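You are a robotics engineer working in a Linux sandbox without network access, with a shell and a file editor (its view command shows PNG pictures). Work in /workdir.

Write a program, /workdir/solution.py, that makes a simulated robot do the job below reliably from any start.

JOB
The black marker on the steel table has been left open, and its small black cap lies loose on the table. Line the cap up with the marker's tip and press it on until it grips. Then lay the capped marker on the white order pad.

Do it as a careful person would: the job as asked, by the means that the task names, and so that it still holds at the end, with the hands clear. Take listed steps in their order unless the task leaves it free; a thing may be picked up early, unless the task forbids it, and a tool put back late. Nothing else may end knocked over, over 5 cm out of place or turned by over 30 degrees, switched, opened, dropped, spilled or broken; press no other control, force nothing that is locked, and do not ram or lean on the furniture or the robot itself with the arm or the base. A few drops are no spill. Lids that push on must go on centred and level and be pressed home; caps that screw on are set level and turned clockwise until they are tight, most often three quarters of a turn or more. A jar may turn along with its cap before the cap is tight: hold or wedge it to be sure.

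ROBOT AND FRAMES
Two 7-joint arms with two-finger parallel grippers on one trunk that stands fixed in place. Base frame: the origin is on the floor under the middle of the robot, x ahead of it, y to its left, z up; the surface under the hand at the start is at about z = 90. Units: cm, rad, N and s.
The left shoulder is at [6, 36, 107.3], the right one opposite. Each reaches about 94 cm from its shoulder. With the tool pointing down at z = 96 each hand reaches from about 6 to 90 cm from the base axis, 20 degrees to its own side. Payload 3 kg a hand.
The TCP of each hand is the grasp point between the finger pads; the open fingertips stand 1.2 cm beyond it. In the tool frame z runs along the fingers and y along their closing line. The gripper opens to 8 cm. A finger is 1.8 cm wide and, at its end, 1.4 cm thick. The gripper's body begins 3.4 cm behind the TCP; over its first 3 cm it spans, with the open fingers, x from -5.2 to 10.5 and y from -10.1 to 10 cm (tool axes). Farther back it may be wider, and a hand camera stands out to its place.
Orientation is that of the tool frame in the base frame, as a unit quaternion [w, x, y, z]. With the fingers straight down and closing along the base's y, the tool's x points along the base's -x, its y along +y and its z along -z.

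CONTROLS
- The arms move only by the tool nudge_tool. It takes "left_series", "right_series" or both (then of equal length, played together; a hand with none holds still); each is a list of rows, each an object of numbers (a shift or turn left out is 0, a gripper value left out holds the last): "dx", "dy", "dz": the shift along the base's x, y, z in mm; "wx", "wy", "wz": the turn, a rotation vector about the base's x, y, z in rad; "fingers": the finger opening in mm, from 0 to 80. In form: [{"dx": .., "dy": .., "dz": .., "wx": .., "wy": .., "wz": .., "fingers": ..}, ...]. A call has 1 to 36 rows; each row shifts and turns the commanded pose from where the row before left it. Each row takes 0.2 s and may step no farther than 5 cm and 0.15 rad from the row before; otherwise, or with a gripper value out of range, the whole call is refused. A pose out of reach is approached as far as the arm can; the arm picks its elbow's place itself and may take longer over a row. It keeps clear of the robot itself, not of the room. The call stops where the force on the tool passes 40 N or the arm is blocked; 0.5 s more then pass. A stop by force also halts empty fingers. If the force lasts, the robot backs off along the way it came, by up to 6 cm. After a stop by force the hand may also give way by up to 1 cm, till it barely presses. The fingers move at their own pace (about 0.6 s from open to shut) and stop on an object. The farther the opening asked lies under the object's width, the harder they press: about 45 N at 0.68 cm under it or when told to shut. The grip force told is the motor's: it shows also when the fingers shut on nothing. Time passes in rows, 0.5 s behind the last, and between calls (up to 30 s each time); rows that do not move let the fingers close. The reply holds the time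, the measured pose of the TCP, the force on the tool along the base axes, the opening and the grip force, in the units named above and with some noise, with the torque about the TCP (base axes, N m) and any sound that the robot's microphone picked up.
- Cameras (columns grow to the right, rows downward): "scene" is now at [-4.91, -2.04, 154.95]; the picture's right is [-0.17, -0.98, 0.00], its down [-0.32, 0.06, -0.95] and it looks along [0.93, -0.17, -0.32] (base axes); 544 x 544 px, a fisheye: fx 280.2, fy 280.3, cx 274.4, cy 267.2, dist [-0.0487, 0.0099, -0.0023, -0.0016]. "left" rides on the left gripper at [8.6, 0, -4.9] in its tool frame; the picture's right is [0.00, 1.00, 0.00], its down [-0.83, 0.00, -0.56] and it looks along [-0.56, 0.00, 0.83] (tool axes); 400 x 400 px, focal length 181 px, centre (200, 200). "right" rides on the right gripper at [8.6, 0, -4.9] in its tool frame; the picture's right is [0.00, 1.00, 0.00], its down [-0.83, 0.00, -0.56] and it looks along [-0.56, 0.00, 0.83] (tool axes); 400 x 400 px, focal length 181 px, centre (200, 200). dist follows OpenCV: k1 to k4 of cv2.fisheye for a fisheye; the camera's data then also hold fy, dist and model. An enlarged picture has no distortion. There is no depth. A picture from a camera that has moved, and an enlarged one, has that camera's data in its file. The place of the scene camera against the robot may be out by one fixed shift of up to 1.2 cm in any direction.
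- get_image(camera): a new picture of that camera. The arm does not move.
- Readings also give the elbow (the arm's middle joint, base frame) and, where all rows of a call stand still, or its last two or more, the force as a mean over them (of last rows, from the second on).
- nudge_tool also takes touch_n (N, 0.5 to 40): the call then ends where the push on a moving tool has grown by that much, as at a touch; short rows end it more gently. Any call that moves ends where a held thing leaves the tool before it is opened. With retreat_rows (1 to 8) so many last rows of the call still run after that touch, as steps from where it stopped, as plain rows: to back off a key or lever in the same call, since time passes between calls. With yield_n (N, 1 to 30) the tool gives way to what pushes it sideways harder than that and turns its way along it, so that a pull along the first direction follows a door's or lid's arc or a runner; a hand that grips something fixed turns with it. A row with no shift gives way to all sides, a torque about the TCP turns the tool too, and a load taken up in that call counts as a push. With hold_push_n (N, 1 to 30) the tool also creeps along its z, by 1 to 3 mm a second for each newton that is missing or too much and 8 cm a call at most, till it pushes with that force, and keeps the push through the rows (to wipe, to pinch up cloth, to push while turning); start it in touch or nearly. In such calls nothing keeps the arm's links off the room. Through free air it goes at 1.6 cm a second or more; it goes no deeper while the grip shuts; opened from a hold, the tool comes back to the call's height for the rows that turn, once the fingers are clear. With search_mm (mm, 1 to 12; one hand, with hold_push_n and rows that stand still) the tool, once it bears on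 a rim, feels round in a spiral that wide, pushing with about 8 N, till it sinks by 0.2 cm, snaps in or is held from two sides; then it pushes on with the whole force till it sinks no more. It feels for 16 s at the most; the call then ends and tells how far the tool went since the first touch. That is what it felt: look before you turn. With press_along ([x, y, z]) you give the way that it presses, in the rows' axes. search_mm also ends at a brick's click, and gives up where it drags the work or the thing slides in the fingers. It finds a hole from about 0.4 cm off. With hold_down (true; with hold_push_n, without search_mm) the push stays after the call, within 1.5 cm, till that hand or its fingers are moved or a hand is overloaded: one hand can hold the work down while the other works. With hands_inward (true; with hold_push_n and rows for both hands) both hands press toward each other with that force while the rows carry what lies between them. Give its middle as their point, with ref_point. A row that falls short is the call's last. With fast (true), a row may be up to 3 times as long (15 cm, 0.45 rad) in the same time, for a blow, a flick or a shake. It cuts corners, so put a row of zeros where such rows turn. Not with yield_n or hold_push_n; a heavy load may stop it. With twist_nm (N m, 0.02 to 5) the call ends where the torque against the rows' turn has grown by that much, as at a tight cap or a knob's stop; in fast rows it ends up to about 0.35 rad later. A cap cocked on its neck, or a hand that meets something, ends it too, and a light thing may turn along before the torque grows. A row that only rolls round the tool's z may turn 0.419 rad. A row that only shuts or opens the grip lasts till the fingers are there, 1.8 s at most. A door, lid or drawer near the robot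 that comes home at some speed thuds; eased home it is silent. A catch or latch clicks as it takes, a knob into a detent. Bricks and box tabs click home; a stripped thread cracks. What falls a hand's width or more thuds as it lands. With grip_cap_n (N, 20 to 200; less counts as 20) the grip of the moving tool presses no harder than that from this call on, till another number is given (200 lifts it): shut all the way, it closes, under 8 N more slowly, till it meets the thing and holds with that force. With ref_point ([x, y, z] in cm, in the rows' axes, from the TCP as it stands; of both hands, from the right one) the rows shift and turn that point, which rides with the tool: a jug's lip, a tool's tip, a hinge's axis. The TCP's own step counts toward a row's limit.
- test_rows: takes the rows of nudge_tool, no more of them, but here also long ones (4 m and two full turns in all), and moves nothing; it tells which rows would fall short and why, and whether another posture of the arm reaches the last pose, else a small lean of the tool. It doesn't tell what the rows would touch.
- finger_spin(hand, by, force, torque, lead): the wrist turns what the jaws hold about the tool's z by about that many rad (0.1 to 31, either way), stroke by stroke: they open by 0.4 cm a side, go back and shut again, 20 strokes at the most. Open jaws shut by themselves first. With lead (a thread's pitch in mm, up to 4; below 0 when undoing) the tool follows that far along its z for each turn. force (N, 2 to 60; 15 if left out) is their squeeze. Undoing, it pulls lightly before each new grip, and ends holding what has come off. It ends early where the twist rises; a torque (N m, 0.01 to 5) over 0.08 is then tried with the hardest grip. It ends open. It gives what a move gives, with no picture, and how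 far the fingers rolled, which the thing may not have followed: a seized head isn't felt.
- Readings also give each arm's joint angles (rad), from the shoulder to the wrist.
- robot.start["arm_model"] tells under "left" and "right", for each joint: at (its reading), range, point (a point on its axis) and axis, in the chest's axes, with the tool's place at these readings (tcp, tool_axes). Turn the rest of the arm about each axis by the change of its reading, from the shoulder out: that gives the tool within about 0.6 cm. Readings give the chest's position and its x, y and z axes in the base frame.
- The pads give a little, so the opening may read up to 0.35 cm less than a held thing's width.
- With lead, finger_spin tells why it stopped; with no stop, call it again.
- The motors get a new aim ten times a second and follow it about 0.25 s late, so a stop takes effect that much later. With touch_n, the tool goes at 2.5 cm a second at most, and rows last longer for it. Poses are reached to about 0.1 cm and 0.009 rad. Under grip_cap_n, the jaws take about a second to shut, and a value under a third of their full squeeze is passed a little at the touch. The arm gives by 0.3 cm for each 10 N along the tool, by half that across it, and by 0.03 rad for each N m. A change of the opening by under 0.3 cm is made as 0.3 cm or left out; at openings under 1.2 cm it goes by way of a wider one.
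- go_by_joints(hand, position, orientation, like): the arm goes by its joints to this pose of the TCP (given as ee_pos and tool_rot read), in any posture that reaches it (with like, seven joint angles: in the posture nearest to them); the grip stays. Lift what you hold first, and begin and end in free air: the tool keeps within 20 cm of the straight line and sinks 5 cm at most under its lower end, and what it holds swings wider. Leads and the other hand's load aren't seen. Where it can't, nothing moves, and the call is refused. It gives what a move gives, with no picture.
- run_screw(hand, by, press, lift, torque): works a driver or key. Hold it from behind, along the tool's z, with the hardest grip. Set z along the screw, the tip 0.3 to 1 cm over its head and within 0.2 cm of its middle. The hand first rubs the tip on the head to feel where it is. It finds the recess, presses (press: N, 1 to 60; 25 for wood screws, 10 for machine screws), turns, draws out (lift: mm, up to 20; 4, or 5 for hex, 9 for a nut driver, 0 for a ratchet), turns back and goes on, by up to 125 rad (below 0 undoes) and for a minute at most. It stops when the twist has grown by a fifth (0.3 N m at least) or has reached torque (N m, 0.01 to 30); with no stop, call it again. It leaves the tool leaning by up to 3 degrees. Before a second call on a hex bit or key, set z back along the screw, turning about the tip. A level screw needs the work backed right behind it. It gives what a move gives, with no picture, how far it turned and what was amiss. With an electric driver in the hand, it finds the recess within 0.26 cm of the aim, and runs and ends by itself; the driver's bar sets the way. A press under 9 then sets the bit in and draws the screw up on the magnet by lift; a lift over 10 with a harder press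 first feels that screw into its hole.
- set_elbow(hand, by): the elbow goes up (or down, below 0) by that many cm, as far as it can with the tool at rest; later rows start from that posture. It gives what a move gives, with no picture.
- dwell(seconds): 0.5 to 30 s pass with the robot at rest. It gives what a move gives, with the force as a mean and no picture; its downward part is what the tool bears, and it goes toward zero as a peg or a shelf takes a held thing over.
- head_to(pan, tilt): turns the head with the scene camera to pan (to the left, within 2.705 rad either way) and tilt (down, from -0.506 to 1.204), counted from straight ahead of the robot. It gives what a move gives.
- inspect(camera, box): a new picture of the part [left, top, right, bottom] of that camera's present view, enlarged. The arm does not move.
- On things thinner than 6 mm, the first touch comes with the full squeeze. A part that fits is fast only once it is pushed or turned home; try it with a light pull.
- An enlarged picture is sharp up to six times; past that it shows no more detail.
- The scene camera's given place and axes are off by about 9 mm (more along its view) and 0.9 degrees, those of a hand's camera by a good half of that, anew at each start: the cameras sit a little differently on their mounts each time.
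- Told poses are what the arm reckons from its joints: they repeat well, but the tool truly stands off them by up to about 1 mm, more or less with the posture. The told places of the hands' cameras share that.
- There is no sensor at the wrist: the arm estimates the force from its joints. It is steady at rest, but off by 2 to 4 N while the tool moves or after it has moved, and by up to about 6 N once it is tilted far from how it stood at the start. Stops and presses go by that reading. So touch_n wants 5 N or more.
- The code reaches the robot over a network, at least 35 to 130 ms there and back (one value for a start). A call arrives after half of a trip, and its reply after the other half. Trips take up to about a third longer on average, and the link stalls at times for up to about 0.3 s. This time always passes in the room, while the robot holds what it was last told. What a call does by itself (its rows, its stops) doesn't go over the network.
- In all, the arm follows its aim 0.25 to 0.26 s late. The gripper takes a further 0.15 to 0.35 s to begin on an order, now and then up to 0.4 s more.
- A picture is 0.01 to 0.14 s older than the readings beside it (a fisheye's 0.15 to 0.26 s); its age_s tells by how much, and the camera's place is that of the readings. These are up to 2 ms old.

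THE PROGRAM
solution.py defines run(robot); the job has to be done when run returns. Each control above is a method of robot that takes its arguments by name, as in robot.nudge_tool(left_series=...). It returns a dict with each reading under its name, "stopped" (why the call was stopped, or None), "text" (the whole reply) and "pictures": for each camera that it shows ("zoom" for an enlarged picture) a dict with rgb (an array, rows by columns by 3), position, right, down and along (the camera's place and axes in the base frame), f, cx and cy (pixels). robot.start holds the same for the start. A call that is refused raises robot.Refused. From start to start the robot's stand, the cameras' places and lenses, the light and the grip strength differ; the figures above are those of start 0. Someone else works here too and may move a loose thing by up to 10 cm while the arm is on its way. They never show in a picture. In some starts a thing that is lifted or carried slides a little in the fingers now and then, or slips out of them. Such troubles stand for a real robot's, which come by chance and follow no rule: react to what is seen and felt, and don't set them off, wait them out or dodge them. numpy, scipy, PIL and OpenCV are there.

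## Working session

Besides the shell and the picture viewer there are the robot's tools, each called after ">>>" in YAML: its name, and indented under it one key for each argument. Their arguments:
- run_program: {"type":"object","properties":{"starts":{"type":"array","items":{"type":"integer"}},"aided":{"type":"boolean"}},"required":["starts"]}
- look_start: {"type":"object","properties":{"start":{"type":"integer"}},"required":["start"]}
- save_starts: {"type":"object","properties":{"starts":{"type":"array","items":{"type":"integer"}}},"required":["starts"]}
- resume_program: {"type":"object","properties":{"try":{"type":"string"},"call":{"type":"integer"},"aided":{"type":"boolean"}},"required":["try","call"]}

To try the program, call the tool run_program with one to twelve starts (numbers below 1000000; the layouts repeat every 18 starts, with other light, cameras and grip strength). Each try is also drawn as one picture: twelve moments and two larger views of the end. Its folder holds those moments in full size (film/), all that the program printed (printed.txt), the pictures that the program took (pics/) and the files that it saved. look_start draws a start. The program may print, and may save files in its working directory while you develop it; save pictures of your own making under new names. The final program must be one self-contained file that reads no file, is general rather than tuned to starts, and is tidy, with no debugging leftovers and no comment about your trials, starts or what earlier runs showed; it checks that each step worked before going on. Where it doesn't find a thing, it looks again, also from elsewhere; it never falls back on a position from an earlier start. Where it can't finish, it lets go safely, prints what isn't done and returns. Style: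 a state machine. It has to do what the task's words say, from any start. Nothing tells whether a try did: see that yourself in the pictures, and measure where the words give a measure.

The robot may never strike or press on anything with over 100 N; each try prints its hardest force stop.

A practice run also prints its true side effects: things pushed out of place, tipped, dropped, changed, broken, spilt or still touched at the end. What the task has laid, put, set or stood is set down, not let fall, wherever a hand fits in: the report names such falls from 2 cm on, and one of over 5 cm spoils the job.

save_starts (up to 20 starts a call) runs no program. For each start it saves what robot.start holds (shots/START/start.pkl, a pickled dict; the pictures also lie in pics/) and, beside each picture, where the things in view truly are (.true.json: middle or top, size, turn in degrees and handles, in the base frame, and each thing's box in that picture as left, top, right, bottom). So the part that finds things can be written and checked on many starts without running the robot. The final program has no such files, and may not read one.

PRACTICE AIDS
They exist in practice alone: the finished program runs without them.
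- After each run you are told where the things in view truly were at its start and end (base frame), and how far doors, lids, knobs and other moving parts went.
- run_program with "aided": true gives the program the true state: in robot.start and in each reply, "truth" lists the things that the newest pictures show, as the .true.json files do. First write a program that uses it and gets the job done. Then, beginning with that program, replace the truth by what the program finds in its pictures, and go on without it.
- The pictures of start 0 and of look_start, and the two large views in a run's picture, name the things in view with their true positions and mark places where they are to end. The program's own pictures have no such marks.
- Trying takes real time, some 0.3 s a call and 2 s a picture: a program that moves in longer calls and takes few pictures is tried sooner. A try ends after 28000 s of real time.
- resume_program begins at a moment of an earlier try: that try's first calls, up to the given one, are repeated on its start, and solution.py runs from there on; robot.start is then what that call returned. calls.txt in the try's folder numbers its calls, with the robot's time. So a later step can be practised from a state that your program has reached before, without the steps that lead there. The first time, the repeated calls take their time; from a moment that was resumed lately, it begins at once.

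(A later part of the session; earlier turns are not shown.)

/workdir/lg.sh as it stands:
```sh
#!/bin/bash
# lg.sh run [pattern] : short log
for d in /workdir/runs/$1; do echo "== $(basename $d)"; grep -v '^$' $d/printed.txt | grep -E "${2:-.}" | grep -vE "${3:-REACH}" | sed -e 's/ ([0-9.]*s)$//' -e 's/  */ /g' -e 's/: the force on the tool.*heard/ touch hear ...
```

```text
truly, at the start (base frame, cm): marker middle [69.3, -9.5, 90.7], turned -78.0 degrees; order pad middle [65.8, 11.8, 90.7], turned -66.0 degrees; side wall panel middle [51.8, -27.8, 92.5], turned to -0.0 degrees (shut 80.0, open 0.0); side wall panel middle [51.6, -27.9, 92.5], turned to -0.0 degrees (shut 80.0, open 0.0); corner tab middle [59.8, -23.5, 92.5], turned to 0.0 degrees (shut 89.0, open 0.0); corner tab middle [60.0, -23.5, 92.5], turned to -0.0 degrees (shut 89.0, open 0.0); side wall panel middle [51.5, -28.4, 92.3], turned to 0.0 degrees (shut 80.0, open 0.0); corner tab middle [43.5, -31.7, 92.5], turned to 0.0 degrees (shut 89.0, open 0.0); corner tab middle [43.7, -32.1, 92.4], turned to 0.0 degrees (shut 89.0, open 0.0); corner tab middle [43.3, -32.0, 92.5], turned to 0.0 degrees (shut 89.0, open 0.0); corner tab middle [43.2, -32.5, 92.3], turned to 0.0 degrees (shut 89.0, open 0.0); lid side flap middle [67.7, -19.8, 92.5], turned to -0.0 degrees (shut 101.0, open 0.0); lid side flap middle [67.6, -20.1, 92.3], turned to 0.0 degrees (shut 101.0, open 0.0); box lid middle [62.9, 33.2, 96.1], turned to 98.4 degrees (shut 98.0, open 0.0); lid side flap middle [68.0, -20.4, 92.3], turned to -0.0 degrees (shut 101.0, open 0.0); bottle cap middle [75.9, 1.7, 108.5], turned -70.0 degrees
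truly, at the end (base frame, cm): marker middle [64.8, 11.6, 91.5], turned -86.0 degrees; order pad middle [65.8, 11.9, 90.7], turned -66.0 degrees; corner tab middle [43.3, -32.0, 92.5], turned to 0.0 degrees (shut 89.0, open 0.0); corner tab middle [43.5, -31.7, 92.5], turned to 0.0 degrees (shut 89.0, open 0.0); corner tab middle [43.2, -32.5, 92.3], turned to 0.0 degrees (shut 89.0, open 0.0); side wall panel middle [51.6, -27.9, 92.5], turned to -0.0 degrees (shut 80.0, open 0.0); side wall panel middle [51.8, -27.8, 92.5], turned to -0.0 degrees (shut 80.0, open 0.0); box lid middle [62.9, 33.2, 96.1], turned to 98.4 degrees (shut 98.0, open 0.0); front wall panel middle [49.1, -43.1, 92.5], turned to 0.0 degrees (shut 83.0, open 0.0); front wall panel middle [49.0, -43.5, 92.3], turned to 0.0 degrees (shut 83.0, open 0.0); blue-backed box blank middle [57.3, -39.0, 92.5], turned -63.0 degrees; fried-chicken box middle [65.8, 34.4, 95.9], turned -67.0 degrees; corner tab middle [59.8, -23.5, 92.5], turned to 0.0 degrees (shut 89.0, open 0.0); stiff spare blank middle [63.6, -36.1, 92.2], turned -62.0 degrees; stiff spare blank middle [63.4, -35.9, 91.9], turned -62.0 degrees; stiff spare blank middle [63.6, -35.8, 92.0], turned -61.0 degrees
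truly, parts that move: side wall panel turns from 80 (shut) to 0 (open) degrees: -0 at the start, -0 to -0 on the way, -0 at the end; side wall panel turns from 80 (shut) to 0 (open) degrees: -0 at the start, -0 to -0 on the way, -0 at the end; corner tab turns from 89 (shut) to 0 (open) degrees: 0 at the start, 0 to 0 on the way, 0 at the end; corner tab turns from 89 (shut) to 0 (open) degrees: -0 at the start, -0 to -0 on the way, -0 at the end; side wall panel turns from 80 (shut) to 0 (open) degrees: 0 at the start, 0 to 0 on the way, 0 at the end; corner tab turns from 89 (shut) to 0 (open) degrees: 0 at the start, 0 to 0 on the way, 0 at the end; corner tab turns from 89 (shut) to 0 (open) degrees: 0 at the start, 0 to 0 on the way, 0 at the end; corner tab turns from 89 (shut) to 0 (open) degrees: 0 at the start, 0 to 0 on the way, 0 at the end

start 104: the program ran to its end; ended at 161 s after 134 calls; force stops 0; side effects: none; picture: runs/020_start104/film.png
truly, at the start (base frame, cm): marker middle [69.3, -9.5, 90.7], turned -78.0 degrees; order pad middle [65.8, 11.8, 90.7], turned -66.0 degrees; corner tab middle [59.8, -23.5, 92.5], turned to 0.0 degrees (shut 89.0, open 0.0); corner tab middle [60.0, -23.5, 92.5], turned to -0.0 degrees (shut 89.0, open 0.0); corner tab middle [59.6, -23.9, 92.3], turned to 0.0 degrees (shut 89.0, open 0.0); corner tab middle [59.9, -24.0, 92.3], turned to -0.0 degrees (shut 89.0, open 0.0); side wall panel middle [51.8, -27.8, 92.5], turned to -0.0 degrees (shut 80.0, open 0.0); side wall panel middle [51.6, -27.9, 92.5], turned to -0.0 degrees (shut 80.0, open 0.0); side wall panel middle [52.1, -28.1, 92.4], turned to -0.0 degrees (shut 80.0, open 0.0); side wall panel middle [51.5, -28.4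, 92.3], turned to 0.0 degrees (shut 80.0, open 0.0); lid side flap middle [67.7, -19.8, 92.5], turned to -0.0 degrees (shut 101.0, open 0.0); lid side flap middle [67.6, -20.1, 92.3], turned to 0.0 degrees (shut 101.0, open 0.0); lid side flap middle [68.0, -20.4, 92.3], turned to -0.0 degrees (shut 101.0, open 0.0); marker cap middle [62.1, -6.0, 92.1], turned -90.0 degrees; corner tab middle [43.5, -31.7, 92.5], turned to 0.0 degrees (shut 89.0, open 0.0); corner tab middle [43.7, -32.1, 92.4], turned to 0.0 degrees (shut 89.0, open 0.0)
truly, at the end (base frame, cm): marker middle [64.5, 11.6, 91.5], turned -102.0 degrees; order pad middle [65.9, 11.8, 90.7], turned -66.0 degrees; corner tab middle [43.3, -32.0, 92.5], turned to 0.0 degrees (shut 89.0, open 0.0); corner tab middle [43.5, -31.7, 92.5], turned to 0.0 degrees (shut 89.0, open 0.0); corner tab middle [43.2, -32.5, 92.3], turned to 0.0 degrees (shut 89.0, open 0.0); side wall panel middle [51.6, -27.9, 92.5], turned to -0.0 degrees (shut 80.0, open 0.0); side wall panel middle [51.8, -27.8, 92.5], turned to -0.0 degrees (shut 80.0, open 0.0); side wall panel middle [51.5, -28.4, 92.3], turned to 0.0 degrees (shut 80.0, open 0.0); box lid middle [62.9, 33.2, 96.1], turned to 98.4 degrees (shut 98.0, open 0.0); front wall panel middle [49.1, -43.1, 92.5], turned to 0.0 degrees (shut 83.0, open 0.0); front wall panel middle [49.0, -43.5, 92.3], turned to 0.0 degrees (shut 83.0, open 0.0); blue-backed box blank middle [57.3, -39.0, 92.5], turned -63.0 degrees; fried-chicken box middle [65.8, 34.4, 95.9], turned -67.0 degrees; corner tab middle [59.8, -23.5, 92.5], turned to 0.0 degrees (shut 89.0, open 0.0); stiff spare blank middle [63.6, -36.1, 92.2], turned -62.0 degrees; stiff spare blank middle [63.4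, -35.9, 91.9], turned -62.0 degrees
truly, parts that move: corner tab turns from 89 (shut) to 0 (open) degrees: 0 at the start, 0 to 0 on the way, 0 at the end; corner tab turns from 89 (shut) to 0 (open) degrees: -0 at the start, -0 to -0 on the way, -0 at the end; corner tab turns from 89 (shut) to 0 (open) degrees: 0 at the start, 0 to 0 on the way, 0 at the end; corner tab turns from 89 (shut) to 0 (open) degrees: -0 at the start, -0 to -0 on the way, -0 at the end; side wall panel turns from 80 (shut) to 0 (open) degrees: -0 at the start, -0 to -0 on the way, -0 at the end; side wall panel turns from 80 (shut) to 0 (open) degrees: -0 at the start, -0 to -0 on the way, -0 at the end; side wall panel turns from 80 (shut) to 0 (open) degrees: -0 at the start, -0 to -0 on the way, -0 at the end; side wall panel turns from 80 (shut) to 0 (open) degrees: 0 at the start, 0 to 0 on the way, 0 at the end

start 105: the program ran to its end; ended at 235 s after 216 calls; force stops 0; side effects: none; picture: runs/020_start105/film.png
truly, at the start (base frame, cm): marker middle [69.3, -9.5, 90.7], turned -78.0 degrees; order pad middle [65.8, 11.8, 90.7], turned -66.0 degrees; box lid middle [62.9, 33.2, 96.1], turned to 98.4 degrees (shut 98.0, open 0.0); fried-chicken box middle [65.8, 34.4, 95.9], turned -67.0 degrees; side wall panel middle [51.6, -27.9, 92.5], turned to -0.0 degrees (shut 80.0, open 0.0); side wall panel middle [51.8, -27.8, 92.5], turned to -0.0 degrees (shut 80.0, open 0.0); side wall panel middle [51.5, -28.4, 92.3], turned to 0.0 degrees (shut 80.0, open 0.0); corner tab middle [59.8, -23.5, 92.5], turned to 0.0 degrees (shut 89.0, open 0.0); corner tab middle [43.5, -31.7, 92.5], turned to 0.0 degrees (shut 89.0, open 0.0); corner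 tab middle [43.3, -32.0, 92.5], turned to 0.0 degrees (shut 89.0, open 0.0); corner tab middle [43.7, -32.1, 92.4], turned to 0.0 degrees (shut 89.0, open 0.0); corner tab middle [43.2, -32.5, 92.3], turned to 0.0 degrees (shut 89.0, open 0.0); lid side flap middle [67.7, -19.8, 92.5], turned to -0.0 degrees (shut 101.0, open 0.0); marker cap middle [62.1, -6.0, 92.1], turned -90.0 degrees; blue-backed box blank middle [57.3, -39.0, 92.5], turned -63.0 degrees; stiff spare blank middle [63.4, -35.9, 91.9], turned -62.0 degrees
truly, at the end (base frame, cm): marker middle [63.9, 11.0, 91.5], turned -104.0 degrees; order pad middle [65.9, 11.8, 90.7], turned -66.0 degrees; corner tab middle [43.3, -32.0, 92.5], turned to 0.0 degrees (shut 89.0, open 0.0); corner tab middle [43.5, -31.7, 92.5], turned to 0.0 degrees (shut 89.0, open 0.0); corner tab middle [43.2, -32.5, 92.3], turned to 0.0 degrees (shut 89.0, open 0.0); side wall panel middle [51.6, -27.9, 92.5], turned to -0.0 degrees (shut 80.0, open 0.0); side wall panel middle [51.8, -27.8, 92.5], turned to -0.0 degrees (shut 80.0, open 0.0); box lid middle [62.9, 33.2, 96.1], turned to 98.4 degrees (shut 98.0, open 0.0); front wall panel middle [49.1, -43.1, 92.5], turned to 0.0 degrees (shut 83.0, open 0.0); front wall panel middle [49.0, -43.5, 92.3], turned to 0.0 degrees (shut 83.0, open 0.0); blue-backed box blank middle [57.3, -39.0, 92.5], turned -63.0 degrees; fried-chicken box middle [65.8, 34.4, 95.9], turned -67.0 degrees; corner tab middle [59.8, -23.5, 92.5], turned to 0.0 degrees (shut 89.0, open 0.0); stiff spare blank middle [63.6, -36.1, 92.2], turned -62.0 degrees; stiff spare blank middle [63.4, -35.9, 91.9], turned -62.0 degrees; stiff spare blank middle [63.6, -35.8, 92.0], turned -61.0 degrees
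truly, parts that move: box lid turns from 98 (shut) to 0 (open) degrees: 98.4 at the start, 98.4 to 98.4 on the way, 98.4 at the end; side wall panel turns from 80 (shut) to 0 (open) degrees: -0 at the start, -0 to -0 on the way, -0 at the end; side wall panel turns from 80 (shut) to 0 (open) degrees: -0 at the start, -0 to -0 on the way, -0 at the end; side wall panel turns from 80 (shut) to 0 (open) degrees: 0 at the start, 0 to 0 on the way, 0 at the end; corner tab turns from 89 (shut) to 0 (open) degrees: 0 at the start, 0 to 0 on the way, 0 at the end; corner tab turns from 89 (shut) to 0 (open) degrees: 0 at the start, 0 to 0 on the way, 0 at the end; corner tab turns from 89 (shut) to 0 (open) degrees: 0 at the start, 0 to 0 on the way, 0 at the end; corner tab turns from 89 (shut) to 0 (open) degrees: 0 at the start, 0 to 0 on the way, 0 at the end

start 106: the program ran to its end; ended at 164 s after 143 calls; force stops 0; side effects: none; picture: runs/020_start106/film.png
truly, at the start (base frame, cm): marker middle [69.3, -9.5, 90.7], turned -78.0 degrees; order pad middle [65.8, 11.8, 90.7], turned -66.0 degrees; corner tab middle [59.8, -23.5, 92.5], turned to 0.0 degrees (shut 89.0, open 0.0); corner tab middle [60.0, -23.5, 92.5], turned to -0.0 degrees (shut 89.0, open 0.0); box lid middle [62.9, 33.2, 96.1], turned to 98.4 degrees (shut 98.0, open 0.0); lid side flap middle [67.7, -19.8, 92.5], turned to -0.0 degrees (shut 101.0, open 0.0); lid side flap middle [67.6, -20.1, 92.3], turned to 0.0 degrees (shut 101.0, open 0.0); lid side flap middle [68.0, -20.4, 92.3], turned to -0.0 degrees (shut 101.0, open 0.0); fried-chicken box middle [65.8, 34.4, 95.9], turned -67.0 degrees; side wall panel middle [51.8, -27.8, 92.5], turned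 to -0.0 degrees (shut 80.0, open 0.0); side wall panel middle [52.1, -28.1, 92.4], turned to -0.0 degrees (shut 80.0, open 0.0); side wall panel middle [51.6, -27.9, 92.5], turned to -0.0 degrees (shut 80.0, open 0.0); side wall panel middle [51.5, -28.4, 92.3], turned to 0.0 degrees (shut 80.0, open 0.0); marker cap middle [62.1, -6.0, 92.1], turned -90.0 degrees; back wall panel middle [65.4, -34.8, 92.5], turned to -0.1 degrees (shut 83.0, open 0.0); stiff spare blank middle [63.6, -35.8, 92.0], turned -61.0 degrees
truly, at the end (base frame, cm): marker middle [63.8, 10.9, 91.5], turned -104.0 degrees; order pad middle [65.8, 11.8, 90.7], turned -66.0 degrees; corner tab middle [43.3, -32.0, 92.5], turned to 0.0 degrees (shut 89.0, open 0.0); corner tab middle [43.5, -31.7, 92.5], turned to 0.0 degrees (shut 89.0, open 0.0); corner tab middle [43.2, -32.5, 92.3], turned to 0.0 degrees (shut 89.0, open 0.0); side wall panel middle [51.6, -27.9, 92.5], turned to -0.0 degrees (shut 80.0, open 0.0); side wall panel middle [51.8, -27.8, 92.5], turned to -0.0 degrees (shut 80.0, open 0.0); box lid middle [62.9, 33.2, 96.1], turned to 98.4 degrees (shut 98.0, open 0.0); front wall panel middle [49.1, -43.1, 92.5], turned to 0.0 degrees (shut 83.0, open 0.0); front wall panel middle [49.0, -43.5, 92.3], turned to 0.0 degrees (shut 83.0, open 0.0); blue-backed box blank middle [57.3, -39.0, 92.5], turned -63.0 degrees; fried-chicken box middle [65.8, 34.4, 95.9], turned -67.0 degrees; corner tab middle [59.8, -23.5, 92.5], turned to 0.0 degrees (shut 89.0, open 0.0); stiff spare blank middle [63.6, -36.1, 92.2], turned -62.0 degrees; stiff spare blank middle [63.4, -35.9, 91.9], turned -62.0 degrees; stiff spare blank middle [63.6, -35.8, 92.0], turned -61.0 degrees
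truly, parts that move: corner tab turns from 89 (shut) to 0 (open) degrees: 0 at the start, 0 to 0 on the way, 0 at the end; corner tab turns from 89 (shut) to 0 (open) degrees: -0 at the start, -0 to -0 on the way, -0 at the end; box lid turns from 98 (shut) to 0 (open) degrees: 98.4 at the start, 98.4 to 98.4 on the way, 98.4 at the end; lid side flap turns from 101 (shut) to 0 (open) degrees: -0 at the start, -0 to -0 on the way, -0 at the end; lid side flap turns from 101 (shut) to 0 (open) degrees: 0 at the start, 0 to 0 on the way, 0 at the end; lid side flap turns from 101 (shut) to 0 (open) degrees: -0 at the start, -0 to -0 on the way, -0 at the end; side wall panel turns from 80 (shut) to 0 (open) degrees: -0 at the start, -0 to -0 on the way, -0 at the end; side wall panel turns from 80 (shut) to 0 (open) degrees: -0 at the start, -0 to -0 on the way, -0 at the end

start 107: the program ran to its end; ended at 166 s after 137 calls; force stops 0; side effects: none; picture: runs/020_start107/film.png
truly, at the start (base frame, cm): marker middle [69.3, -9.5, 90.7], turned -78.0 degrees; order pad middle [65.8, 11.8, 90.7], turned -66.0 degrees; box lid middle [62.9, 33.2, 96.1], turned to 98.4 degrees (shut 98.0, open 0.0); side wall panel middle [51.6, -27.9, 92.5], turned to -0.0 degrees (shut 80.0, open 0.0); side wall panel middle [51.8, -27.8, 92.5], turned to -0.0 degrees (shut 80.0, open 0.0); fried-chicken box middle [65.8, 34.4, 95.9], turned -67.0 degrees; corner tab middle [59.8, -23.5, 92.5], turned to 0.0 degrees (shut 89.0, open 0.0); side wall panel middle [51.7, -28.2, 92.3], turned to -0.0 degrees (shut 80.0, open 0.0); corner tab middle [60.0, -23.5, 92.5], turned to -0.0 degrees (shut 89.0, open 0.0); side wall panel middle [51.5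, -28.4, 92.3], turned to 0.0 degrees (shut 80.0, open 0.0); blue-backed box blank middle [57.3, -39.0, 92.5], turned -63.0 degrees; back wall panel middle [65.4, -34.8, 92.5], turned to -0.1 degrees (shut 83.0, open 0.0); stiff spare blank middle [63.6, -36.1, 92.2], turned -62.0 degrees; stiff spare blank middle [63.4, -35.9, 91.9], turned -62.0 degrees; stiff spare blank middle [63.6, -35.8, 92.0], turned -61.0 degrees; stiff spare blank middle [63.5, -35.9, 91.9], turned -63.0 degrees
truly, at the end (base frame, cm): marker middle [65.1, 12.0, 91.5], turned -103.0 degrees; order pad middle [65.9, 11.9, 90.7], turned -66.0 degrees; corner tab middle [43.3, -32.0, 92.5], turned to 0.0 degrees (shut 89.0, open 0.0); corner tab middle [43.5, -31.7, 92.5], turned to 0.0 degrees (shut 89.0, open 0.0); corner tab middle [43.2, -32.5, 92.3], turned to 0.0 degrees (shut 89.0, open 0.0); side wall panel middle [51.6, -27.9, 92.5], turned to -0.0 degrees (shut 80.0, open 0.0); side wall panel middle [51.8, -27.8, 92.5], turned to -0.0 degrees (shut 80.0, open 0.0); box lid middle [62.9, 33.2, 96.1], turned to 98.4 degrees (shut 98.0, open 0.0); front wall panel middle [49.1, -43.1, 92.5], turned to 0.0 degrees (shut 83.0, open 0.0); front wall panel middle [49.0, -43.5, 92.3], turned to 0.0 degrees (shut 83.0, open 0.0); blue-backed box blank middle [57.3, -39.0, 92.5], turned -63.0 degrees; fried-chicken box middle [65.8, 34.4, 95.9], turned -67.0 degrees; corner tab middle [59.8, -23.5, 92.5], turned to 0.0 degrees (shut 89.0, open 0.0); stiff spare blank middle [63.4, -35.9, 91.9], turned -62.0 degrees; stiff spare blank middle [63.6, -35.8, 92.0], turned -61.0 degrees; stiff spare blank middle [63.5, -36.3, 91.6], turned -64.0 degrees
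truly, parts that move: box lid turns from 98 (shut) to 0 (open) degrees: 98.4 at the start, 98.4 to 98.4 on the way, 98.4 at the end; side wall panel turns from 80 (shut) to 0 (open) degrees: -0 at the start, -0 to -0 on the way, -0 at the end; side wall panel turns from 80 (shut) to 0 (open) degrees: -0 at the start, -0 to -0 on the way, -0 at the end; corner tab turns from 89 (shut) to 0 (open) degrees: 0 at the start, 0 to 0 on the way, 0 at the end; side wall panel turns from 80 (shut) to 0 (open) degrees: -0 at the start, -0 to -0 on the way, -0 at the end; corner tab turns from 89 (shut) to 0 (open) degrees: -0 at the start, -0 to -0 on the way, -0 at the end; side wall panel turns from 80 (shut) to 0 (open) degrees: 0 at the start, 0 to 0 on the way, 0 at the end; back wall panel turns from 83 (shut) to 0 (open) degrees: -0.1 at the start, -0.1 to -0.1 on the way, -0.1 at the end

start 108: the program ran to its end; ended at 158 s after 140 calls; force stops 0; side effects: none; picture: runs/020_start108/film.png
truly, at the start (base frame, cm): marker middle [69.3, -14.5, 90.7], turned -78.0 degrees; order pad middle [65.8, 6.8, 90.7], turned -66.0 degrees; box lid middle [62.9, 28.2, 96.1], turned to 98.4 degrees (shut 98.0, open 0.0); fried-chicken box middle [65.8, 29.4, 95.9], turned -67.0 degrees; fried-chicken box middle [80.4, 35.0, 98.2], turned 54.0 degrees; fried-chicken box middle [86.5, 22.9, 99.5], turned 7.0 degrees; fried-chicken box middle [81.7, 10.4, 97.9], turned -44.0 degrees; corner tab middle [59.8, -28.5, 92.5], turned to 0.0 degrees (shut 89.0, open 0.0); corner tab middle [60.0, -28.5, 92.5], turned to -0.0 degrees (shut 89.0, open 0.0); fried-chicken box middle [87.5, 16.5, 99.9], turned -3.0 degrees; fried-chicken box middle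 [85.9, 12.3, 99.4], turned -21.0 degrees; lid side flap middle [67.7, -24.8, 92.5], turned to -0.0 degrees (shut 101.0, open 0.0); bottle cap middle [75.9, -3.3, 108.5], turned -70.0 degrees; fried-chicken box middle [80.0, 43.5, 98.7], turned 80.0 degrees; fried-chicken box middle [90.1, 28.8, 100.8], turned 24.0 degrees; side wall panel middle [51.8, -32.8, 92.5], turned to -0.0 degrees (shut 80.0, open 0.0)
truly, at the end (base frame, cm): marker middle [64.9, 6.3, 91.5], turned -95.0 degrees; order pad middle [65.8, 6.8, 90.7], turned -66.0 degrees; corner tab middle [43.3, -37.0, 92.5], turned to 0.0 degrees (shut 89.0, open 0.0); corner tab middle [43.5, -36.7, 92.5], turned to 0.0 degrees (shut 89.0, open 0.0); side wall panel middle [51.6, -32.9, 92.5], turned to -0.0 degrees (shut 80.0, open 0.0); side wall panel middle [51.8, -32.8, 92.5], turned to -0.0 degrees (shut 80.0, open 0.0); corner tab middle [43.2, -37.5, 92.3], turned to 0.0 degrees (shut 89.0, open 0.0); box lid middle [62.9, 28.2, 96.1], turned to 98.4 degrees (shut 98.0, open 0.0); corner tab middle [59.8, -28.5, 92.5], turned to 0.0 degrees (shut 89.0, open 0.0); front wall panel middle [49.1, -48.1, 92.5], turned to 0.0 degrees (shut 83.0, open 0.0); blue-backed box blank middle [57.3, -44.0, 92.5], turned -63.0 degrees; fried-chicken box middle [65.8, 29.4, 95.9], turned -67.0 degrees; front wall panel middle [49.0, -48.5, 92.3], turned to 0.0 degrees (shut 83.0, open 0.0); stiff spare blank middle [63.4, -40.9, 91.9], turned -62.0 degrees; stiff spare blank middle [63.6, -40.8, 92.0], turned -61.0 degrees; stiff spare blank middle [63.5, -41.3, 91.6], turned -64.0 degrees
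truly, parts that move: box lid turns from 98 (shut) to 0 (open) degrees: 98.4 at the start, 98.4 to 98.4 on the way, 98.4 at the end; corner tab turns from 89 (shut) to 0 (open) degrees: 0 at the start, 0 to 0 on the way, 0 at the end; corner tab turns from 89 (shut) to 0 (open) degrees: -0 at the start, -0 to -0 on the way, -0 at the end; lid side flap turns from 101 (shut) to 0 (open) degrees: -0 at the start, -0 to -0 on the way, -0 at the end; side wall panel turns from 80 (shut) to 0 (open) degrees: -0 at the start, -0 to -0 on the way, -0 at the end; side wall panel turns from 80 (shut) to 0 (open) degrees: -0 at the start, -0 to -0 on the way, -0 at the end; side wall panel turns from 80 (shut) to 0 (open) degrees: -0 at the start, -0 to -0 on the way, -0 at the end; side wall panel turns from 80 (shut) to 0 (open) degrees: -0 at the start, -0 to -0 on the way, -0 at the end

start 109: the program ran to its end; ended at 163 s after 139 calls; force stops 0; side effects: none; picture: runs/020_start109/film.png
truly, at the start (base frame, cm): marker middle [74.3, -9.5, 90.7], turned -78.0 degrees; order pad middle [70.8, 11.8, 90.7], turned -66.0 degrees; box lid middle [67.9, 33.2, 96.1], turned to 98.4 degrees (shut 98.0, open 0.0); side wall panel middle [56.6, -27.9, 92.5], turned to -0.0 degrees (shut 80.0, open 0.0); side wall panel middle [56.8, -27.8, 92.5], turned to -0.0 degrees (shut 80.0, open 0.0); fried-chicken box middle [70.8, 34.4, 95.9], turned -67.0 degrees; side wall panel middle [56.7, -28.2, 92.3], turned to -0.0 degrees (shut 80.0, open 0.0); side wall panel middle [56.5, -28.4, 92.3], turned to 0.0 degrees (shut 80.0, open 0.0); corner tab middle [48.5, -31.7, 92.5], turned to 0.0 degrees (shut 89.0, open 0.0); corner tab middle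 [48.3, -32.0, 92.5], turned to 0.0 degrees (shut 89.0, open 0.0); corner tab middle [48.7, -32.1, 92.4], turned to 0.0 degrees (shut 89.0, open 0.0); corner tab middle [48.2, -32.5, 92.3], turned to 0.0 degrees (shut 89.0, open 0.0); corner tab middle [64.8, -23.5, 92.5], turned to 0.0 degrees (shut 89.0, open 0.0); corner tab middle [64.6, -23.9, 92.3], turned to 0.0 degrees (shut 89.0, open 0.0); corner tab middle [65.0, -23.5, 92.5], turned to -0.0 degrees (shut 89.0, open 0.0); blue-backed box blank middle [62.3, -39.0, 92.5], turned -63.0 degrees
truly, at the end (base frame, cm): marker middle [68.6, 10.8, 91.5], turned 75.0 degrees; order pad middle [70.9, 11.8, 90.7], turned -66.0 degrees; corner tab middle [48.3, -32.0, 92.5], turned to 0.0 degrees (shut 89.0, open 0.0); corner tab middle [48.5, -31.7, 92.5], turned to 0.0 degrees (shut 89.0, open 0.0); corner tab middle [48.2, -32.5, 92.3], turned to 0.0 degrees (shut 89.0, open 0.0); side wall panel middle [56.6, -27.9, 92.5], turned to -0.0 degrees (shut 80.0, open 0.0); side wall panel middle [56.8, -27.8, 92.5], turned to -0.0 degrees (shut 80.0, open 0.0); front wall panel middle [54.1, -43.1, 92.5], turned to 0.0 degrees (shut 83.0, open 0.0); front wall panel middle [54.0, -43.5, 92.3], turned to 0.0 degrees (shut 83.0, open 0.0); box lid middle [67.9, 33.2, 96.1], turned to 98.4 degrees (shut 98.0, open 0.0); blue-backed box blank middle [62.3, -39.0, 92.5], turned -63.0 degrees; corner tab middle [64.8, -23.5, 92.5], turned to 0.0 degrees (shut 89.0, open 0.0); fried-chicken box middle [70.8, 34.4, 95.9], turned -67.0 degrees; stiff spare blank middle [68.4, -35.9, 91.9], turned -62.0 degrees; stiff spare blank middle [68.6, -35.8, 92.0], turned -61.0 degrees; stiff spare blank middle [68.5, -36.3, 91.6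], turned -64.0 degrees
truly, parts that move: box lid turns from 98 (shut) to 0 (open) degrees: 98.4 at the start, 98.4 to 98.4 on the way, 98.4 at the end; side wall panel turns from 80 (shut) to 0 (open) degrees: -0 at the start, -0 to -0 on the way, -0 at the end; side wall panel turns from 80 (shut) to 0 (open) degrees: -0 at the start, -0 to -0 on the way, -0 at the end; side wall panel turns from 80 (shut) to 0 (open) degrees: -0 at the start, -0 to -0 on the way, -0 at the end; side wall panel turns from 80 (shut) to 0 (open) degrees: 0 at the start, 0 to 0 on the way, 0 at the end; corner tab turns from 89 (shut) to 0 (open) degrees: 0 at the start, 0 to 0 on the way, 0 at the end; corner tab turns from 89 (shut) to 0 (open) degrees: 0 at the start, 0 to 0 on the way, 0 at the end; corner tab turns from 89 (shut) to 0 (open) degrees: 0 at the start, 0 to 0 on the way, 0 at the end

start 110: the program ran to its end; ended at 182 s after 148 calls; force stops 0; side effects: none; picture: runs/020_start110/film.png
truly, at the start (base frame, cm): marker middle [69.3, -9.5, 90.7], turned -78.0 degrees; order pad middle [65.8, 11.8, 90.7], turned -66.0 degrees; corner tab middle [59.8, -23.5, 92.5], turned to 0.0 degrees (shut 89.0, open 0.0); corner tab middle [60.0, -23.5, 92.5], turned to -0.0 degrees (shut 89.0, open 0.0); side wall panel middle [51.8, -27.8, 92.5], turned to -0.0 degrees (shut 80.0, open 0.0); side wall panel middle [51.6, -27.9, 92.5], turned to -0.0 degrees (shut 80.0, open 0.0); side wall panel middle [51.5, -28.4, 92.3], turned to 0.0 degrees (shut 80.0, open 0.0); box lid middle [62.9, 33.2, 96.1], turned to 98.4 degrees (shut 98.0, open 0.0); lid side flap middle [67.7, -19.8, 92.5], turned to -0.0 degrees (shut 101.0, open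 0.0); fried-chicken box middle [65.8, 34.4, 95.9], turned -67.0 degrees; corner tab middle [43.5, -31.7, 92.5], turned to 0.0 degrees (shut 89.0, open 0.0); corner tab middle [43.7, -32.1, 92.4], turned to 0.0 degrees (shut 89.0, open 0.0); corner tab middle [43.3, -32.0, 92.5], turned to 0.0 degrees (shut 89.0, open 0.0); marker cap middle [62.1, -6.0, 92.1], turned -90.0 degrees; corner tab middle [43.2, -32.5, 92.3], turned to 0.0 degrees (shut 89.0, open 0.0); back wall panel middle [65.4, -34.8, 92.5], turned to -0.1 degrees (shut 83.0, open 0.0)
truly, at the end (base frame, cm): marker middle [64.1, 11.2, 91.5], turned -93.0 degrees; order pad middle [65.8, 11.8, 90.7], turned -66.0 degrees; corner tab middle [43.3, -32.0, 92.5], turned to 0.0 degrees (shut 89.0, open 0.0); corner tab middle [43.5, -31.7, 92.5], turned to 0.0 degrees (shut 89.0, open 0.0); corner tab middle [43.2, -32.5, 92.3], turned to 0.0 degrees (shut 89.0, open 0.0); side wall panel middle [51.6, -27.9, 92.5], turned to -0.0 degrees (shut 80.0, open 0.0); side wall panel middle [51.8, -27.8, 92.5], turned to -0.0 degrees (shut 80.0, open 0.0); box lid middle [62.9, 33.2, 96.1], turned to 98.4 degrees (shut 98.0, open 0.0); front wall panel middle [49.1, -43.1, 92.5], turned to 0.0 degrees (shut 83.0, open 0.0); front wall panel middle [49.0, -43.5, 92.3], turned to 0.0 degrees (shut 83.0, open 0.0); blue-backed box blank middle [57.3, -39.0, 92.5], turned -63.0 degrees; fried-chicken box middle [65.8, 34.4, 95.9], turned -67.0 degrees; corner tab middle [59.8, -23.5, 92.5], turned to 0.0 degrees (shut 89.0, open 0.0); stiff spare blank middle [63.4, -35.9, 91.9], turned -62.0 degrees; stiff spare blank middle [63.6, -35.8, 92.0], turned -61.0 degrees; lid side flap middle [68.5, 25.8, 96.5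], turned to 99.4 degrees (shut 104.0, open 0.0)
truly, parts that move: corner tab turns from 89 (shut) to 0 (open) degrees: 0 at the start, 0 to 0 on the way, 0 at the end; corner tab turns from 89 (shut) to 0 (open) degrees: -0 at the start, -0 to -0 on the way, -0 at the end; side wall panel turns from 80 (shut) to 0 (open) degrees: -0 at the start, -0 to -0 on the way, -0 at the end; side wall panel turns from 80 (shut) to 0 (open) degrees: -0 at the start, -0 to -0 on the way, -0 at the end; side wall panel turns from 80 (shut) to 0 (open) degrees: 0 at the start, 0 to 0 on the way, 0 at the end; box lid turns from 98 (shut) to 0 (open) degrees: 98.4 at the start, 98.4 to 98.4 on the way, 98.4 at the end; lid side flap turns from 101 (shut) to 0 (open) degrees: -0 at the start, -0 to -0 on the way, -0 at the end; corner tab turns from 89 (shut) to 0 (open) degrees: 0 at the start, 0 to 0 on the way, 0 at the end

start 111: the program ran to its end; ended at 172 s after 139 calls; force stops 0; side effects: none; picture: runs/020_start111/film.png
truly, at the start (base frame, cm): marker middle [69.3, -14.5, 90.7], turned -78.0 degrees; order pad middle [65.8, 6.8, 90.7], turned -66.0 degrees; box lid middle [62.9, 28.2, 96.1], turned to 98.4 degrees (shut 98.0, open 0.0); fried-chicken box middle [65.8, 29.4, 95.9], turned -67.0 degrees; side wall panel middle [51.8, -32.8, 92.5], turned to -0.0 degrees (shut 80.0, open 0.0); side wall panel middle [51.6, -32.9, 92.5], turned to -0.0 degrees (shut 80.0, open 0.0); side wall panel middle [52.1, -33.1, 92.4], turned to -0.0 degrees (shut 80.0, open 0.0); corner tab middle [59.8, -28.5, 92.5], turned to 0.0 degrees (shut 89.0, open 0.0); corner tab middle [60.0, -28.4, 92.5], turned to -0.0 degrees (shut 89.0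, open 0.0); side wall panel middle [51.7, -33.2, 92.3], turned to -0.0 degrees (shut 80.0, open 0.0); corner tab middle [59.9, -29.0, 92.3], turned to -0.0 degrees (shut 89.0, open 0.0); corner tab middle [59.6, -28.9, 92.3], turned to 0.0 degrees (shut 89.0, open 0.0); side wall panel middle [51.5, -33.4, 92.3], turned to 0.0 degrees (shut 80.0, open 0.0); blue-backed box blank middle [57.3, -44.0, 92.5], turned -63.0 degrees; back wall panel middle [65.4, -39.8, 92.5], turned to -0.1 degrees (shut 83.0, open 0.0); stiff spare blank middle [63.6, -41.1, 92.2], turned -62.0 degrees
truly, at the end (base frame, cm): marker middle [64.0, 6.1, 91.5], turned -102.0 degrees; order pad middle [65.8, 6.9, 90.7], turned -66.0 degrees; corner tab middle [43.3, -37.0, 92.5], turned to 0.0 degrees (shut 89.0, open 0.0); corner tab middle [43.5, -36.7, 92.5], turned to 0.0 degrees (shut 89.0, open 0.0); side wall panel middle [51.6, -32.9, 92.5], turned to -0.0 degrees (shut 80.0, open 0.0); side wall panel middle [51.8, -32.8, 92.5], turned to -0.0 degrees (shut 80.0, open 0.0); corner tab middle [43.2, -37.5, 92.3], turned to 0.0 degrees (shut 89.0, open 0.0); box lid middle [62.9, 28.2, 96.1], turned to 98.4 degrees (shut 98.0, open 0.0); corner tab middle [59.8, -28.5, 92.5], turned to 0.0 degrees (shut 89.0, open 0.0); front wall panel middle [49.1, -48.1, 92.5], turned to 0.0 degrees (shut 83.0, open 0.0); fried-chicken box middle [65.8, 29.4, 95.9], turned -67.0 degrees; blue-backed box blank middle [57.3, -44.0, 92.5], turned -63.0 degrees; front wall panel middle [49.0, -48.4, 92.3], turned to 0.0 degrees (shut 83.0, open 0.0); stiff spare blank middle [63.4, -40.8, 91.9], turned -62.0 degrees; stiff spare blank middle [63.6, -40.8, 92.0], turned -61.0 degrees; stiff spare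 blank middle [63.5, -41.3, 91.6], turned -64.0 degrees
truly, parts that move: box lid turns from 98 (shut) to 0 (open) degrees: 98.4 at the start, 98.4 to 98.4 on the way, 98.4 at the end; side wall panel turns from 80 (shut) to 0 (open) degrees: -0 at the start, -0 to -0 on the way, -0 at the end; side wall panel turns from 80 (shut) to 0 (open) degrees: -0 at the start, -0 to -0 on the way, -0 at the end; side wall panel turns from 80 (shut) to 0 (open) degrees: -0 at the start, -0 to -0 on the way, -0 at the end; corner tab turns from 89 (shut) to 0 (open) degrees: 0 at the start, 0 to 0 on the way, 0 at the end; corner tab turns from 89 (shut) to 0 (open) degrees: -0 at the start, -0 to -0 on the way, -0 at the end; side wall panel turns from 80 (shut) to 0 (open) degrees: -0 at the start, -0 to -0 on the way, -0 at the end; corner tab turns from 89 (shut) to 0 (open) degrees: -0 at the start, -0 to -0 on the way, -0 at the end
```

```bash
cd /workdir && ls && wc -l src/*.py && W=200 ./lg.sh 020_start100 '.' 'zzzz' | head -150
```

```text
base.py
build.sh
cal.pkl
cloud.pkl
collect.py
dat.py
dev.py
devlog.py
kin.py
lg.sh
meas.py
mont.py
pics
runs
sc_line.py
sc_neg.py
shots
solution.py
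src
start0
t_cal.py
t_dbg.py
t_dbg2.py
t_feat.py
t_find.py
t_find2.py
t_finger.py
t_finger2.py
t_ghost.py
t_hand.py
t_held.py
t_lab.py
t_list.py
t_meas.py
t_meas2.py
t_moves.py
t_mprof.py
t_pad.py
t_prof.py
t_room.py
t_sc.py
t_sc2.py
t_sc3.py
t_set.py
t_show.py
t_st.py
   86 src/a_geometry.py
  242 src/b_fit.py
  284 src/c_find.py
   86 src/d_held.py
   66 src/d_room.py
  105 src/e_poses.py
  135 src/f_arms.py
  261 src/g_skills.py
  304 src/h_job.py
 1569 total
== 020_start100
 [5 #6] camera_error 0.94
 [5 #8] camera_error 0.71
 [5 #8] prepare ==> SURVEY
 [5 #9] find_pad pad [70.99 11.6 91.14] 24 sh 0.95
 [5 #10] find_parts MARKER [74.3 -9.6 91.63] 12 sh 0.87 | MARKER [ 72.31 -10.14 93.28] -168 sh 0.66 | MARKER [ 67.4 -19.33 90.47] -154 sh 0.53
 [5 #11] find_parts MARKER [74.6 -9.48 90.83] 12 sh 0.73 | MARKER [ 69.29 -18.91 88.79] 25 sh 0.37 | MARKER [ 78.25 -16.92 90.19] 171 sh 0.18
 [5 #12] find_parts CAP [67.44 -5.89 91.8 ] stand sh 0.92 | CAP [ 71.18 -17.77 89.32] 28 sh 0.76 | CAP [ 68.87 -23.23 91.44] stand sh 0.68
 [5 #13] find_parts CAP [67.29 -5.99 92.07] stand sh 0.93 | CAP [ 71.07 -10.17 92.46] stand sh 0.39
 room front 59.3 73593
 [24 #28] survey ==> TAKE_CAP
 [35 #30] travel right [ 46. -33. 120.] r[0. 0. 0.]
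 [40 #34] travel left [64.79 -5.98 98.8 ] r[0. 0. 0.]
 [40 #34] hover left cost 0.0 [67.29 -5.98 93.3 ] r[0. 0. 0.] open 4.0 usable True clear 1.2
 [40 #35] look_closely CAP [67.09 -5.97 92.09] stand sh 0.94 TRUE ker[74.3, -9.5, 90.7]-78.0/90 cap[67.1, -6.0, 92.1]-90.0/0
 [41 #38] travel left [64.6 -5.98 98.8 ] r[0. 0. 0.]
 [41 #38] hover left cost 0.0 [67.1 -5.98 93.3 ] r[0. 0. 0.] open 4.0 usable True clear 1.3
 [45 #40] look_closely CAP [67.15 -5.99 92.12] stand sh 0.97 TRUE ker[74.3, -9.5, 90.7]-78.0/90 cap[67.1, -6.0, 92.1]-90.0/0
 [48 #42] pick_up left gap 1.74 F 22.2 grip [-0.08 0. 3.41] [0.01 0. 1. ]
 [48 #42] take_cap ==> TAKE_MARKER
 [54 #51] travel left [67.27 15.52 98. ] r[ 0. 0. 23.]
 [60 #56] travel right [ 71.08 -10.24 96.9 ] r[ 0. 0. 12.]
 [60 #56] hover right cost 0.8 [73.52 -9.71 91.4 ] r[ 0. 0. 12.] open 2.8 usable True clear 0.7
 [60 #57] look_closely MARKER [74.59 -9.4 90.74] 12 sh 0.86 TRUE ker[74.3, -9.5, 90.7]-78.0/90 cap[67.4, 15.5, 96.8]-67.0/0
 [62 #61] travel right [ 71.07 -10.17 96.9 ] r[ 0. 0. 12.]
 [62 #61] hover right cost 0.8 [73.52 -9.64 91.4 ] r[ 0. 0. 12.] open 2.8 usable True clear 0.8
 [65 #63] look_closely MARKER [74.5 -9.46 90.81] 12 sh 0.50 TRUE ker[74.3, -9.5, 90.7]-78.0/90 cap[67.3, 15.5, 96.8]-67.0/0
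 [68 #65] pick_up right gap 1.39 F 21.9 grip [-4.54 0. 0.65] [-1. 0. -0.]
 [68 #65] take_marker ==> LINE_UP
 [74 #74] travel right [ 67.26 -10.38 97.66] r[ 20. -20. 88.]
 [77 #76] travel left [ 67.18 5.22 104.28] r[-65. -0. 0.]
 [79 #80] measure_holds sh [0.99 0.72 0.8 0.75 0.81 0.69] mouth [0.06 0.1 4.86] ang [4.5 0.2] cap [0.02 0.01 3.25] [ 0.08 -0.01 1. ] mk [-4.19 0. 0.47] [-1. -0. 0.01]
 [89 #84] measure_holds sh [0.98 0.79 0.87 0.69 0.79 0.71] mouth [-0.04 0.03 4.54] ang [-1.5 -0.7] cap [-0.04 0.02 3.3 ] [ 0.05 -0. 1. ] mk [-4.13 -0. 0.45] [-1. 0. 0.01]
 [100 #85] line_up ==> PRESS
 [106 #91] measure_holds sh [0.86 0.78 0.89 0.72 0.79 0.64] mouth [0.03 0.1 2.12] ang [-2.5 0.4] cap [-0.03 0.01 3.31] [ 0.01 -0. 1. ] mk [-4.1 -0.01 0.44] [-1. -0. 0.01]
 [116 #93] push_cap 0.00 F 1.5 rel [ 0.01 -0.03 2.16]
 [118 #94] push_cap 0.95 F 1.6 rel [ 0. -0.03 1.17]
 [121 #95] call ['left_series'] stopped=None heard=snap
 [121 #95] push_cap 2.40 F 11.3 rel [-0.07 -0.01 -0.05]
 [122 #96] push_cap 0.40 F 15.3 rel [-0.1 -0.02 -0.07]
 [124 #97] push_cap 0.40 F 17.9 rel [-0.15 -0. -0.26]
 [126 #98] push_cap -0.99 F 8.1 rel [-0.13 0. -0.26]
 [127 #99] push_cap -0.34 F 6.1 rel [-0.11 -0.04 -0.25]
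 [129 #100] push_cap -0.20 F 4.4 rel [-0.13 -0. -0.23]
 [129 #100] press ==> RELEASE
 [133 #102] release ==> LAY_DOWN
 [136 #105] travel right [ 70.27 -13.4 98. ] r[0. 0. 0.]
 [140 #108] travel left [ 66.99 11.6 114. ] r[0. 0. 0.]
 [140 #109] find_pad pad [70.93 11.89 90.75] 24 sh 0.97
 [143 #111] travel left [ 46. 33. 120.] r[0. 0. 0.]
 [143 #120] call REACH right_seriesright hand would fall short: row 16, 17 (row 16: the arm is stretched; short by 1.6 cm and 0.017 rad; another posture of the arm reaches the last pose
 [143 #121] call REACH right_seriesright hand would fall short: row 17, 18, 19, 20 (row 17: the arm is stretched; short by 2.4 cm and 0.017 rad; another posture of the arm reaches the l
 [143 #122] call REACH right_seriesright hand would fall short: row 14, 15, 16, 17, 18, 19, 20, 21, 22 (row 14: the arm is stretched; short by 0.9 cm and 0.0 rad; another posture of the
 [148 #124] travel right [67.9 11.39 95.96] r[ -0. -1. -14.]
 [153 #126] call ['right_series'] stopped=stopped in row 6 (right hand) touch heard=None
 [156 #128] let_go right CAPPED [69.1 11.13 91.73] -14 sh 1.00
 [156 #128] lay_down ==> CHECK
 [159 #131] travel left [ 46. 33. 120.] r[0. 0. 0.]
 [163 #134] travel right [ 65.1 11.13 114. ] r[0. 0. 0.]
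 [163 #135] find_parts CAPPED [69.53 11.12 91.61] -15 sh 0.78 | CAPPED [86.47 14.7 90.23] 148 sh 0.32 | CAPPED [58.15 18.63 91.14] 90 sh 0.28
 [163 #136] find_parts CAPPED [69.5 11.1 91.69] -14 sh 0.72 | CAPPED [69.59 11.13 91.45] 166 sh 0.60 | CAPPED [71.43 4.46 90.26] -154 sh 0.25
 [163 #136] oriented CAPPED [69.5 11.1 91.69] -14 sh 0.75 TRUE ker[68.8, 11.2, 91.5]-101.0/89 cap[74.2, 9.7, 91.6]131.0/89
 [163 #137] travel left [ 46. 33. 120.] r[0. 0. 0.]
 [163 #138] call REACH right_seriesright hand would fall short: row 1 (row 1: the arm is stretched; short by 2.4 cm and 0.017 rad; no clear posture reaches the last pose from here; it d
 [163 #139] call REACH right_seriesright hand would fall short: row 1 (row 1: the arm is stretched; short by 5.7 cm and 0.017 rad; no clear posture reaches the last pose from here; it d
 [163 #140] call REACH right_seriesright hand would fall short: row 1, 2 (row 1: the arm is stretched; short by 5.8 cm and 0.0 rad; no clear posture reaches the last pose from here)
 [171 #143] travel right [ 60.93 11.89 114. ] r[0. 0. 0.]
 [171 #144] find_pad pad [70.95 12.19 91.02] 25 sh 0.95
 [176 #146] travel right [ 46. -33. 120.] r[0. 0. 0.]
The capped marker lies on the order pad.
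 [176 #146] check ==> END
```

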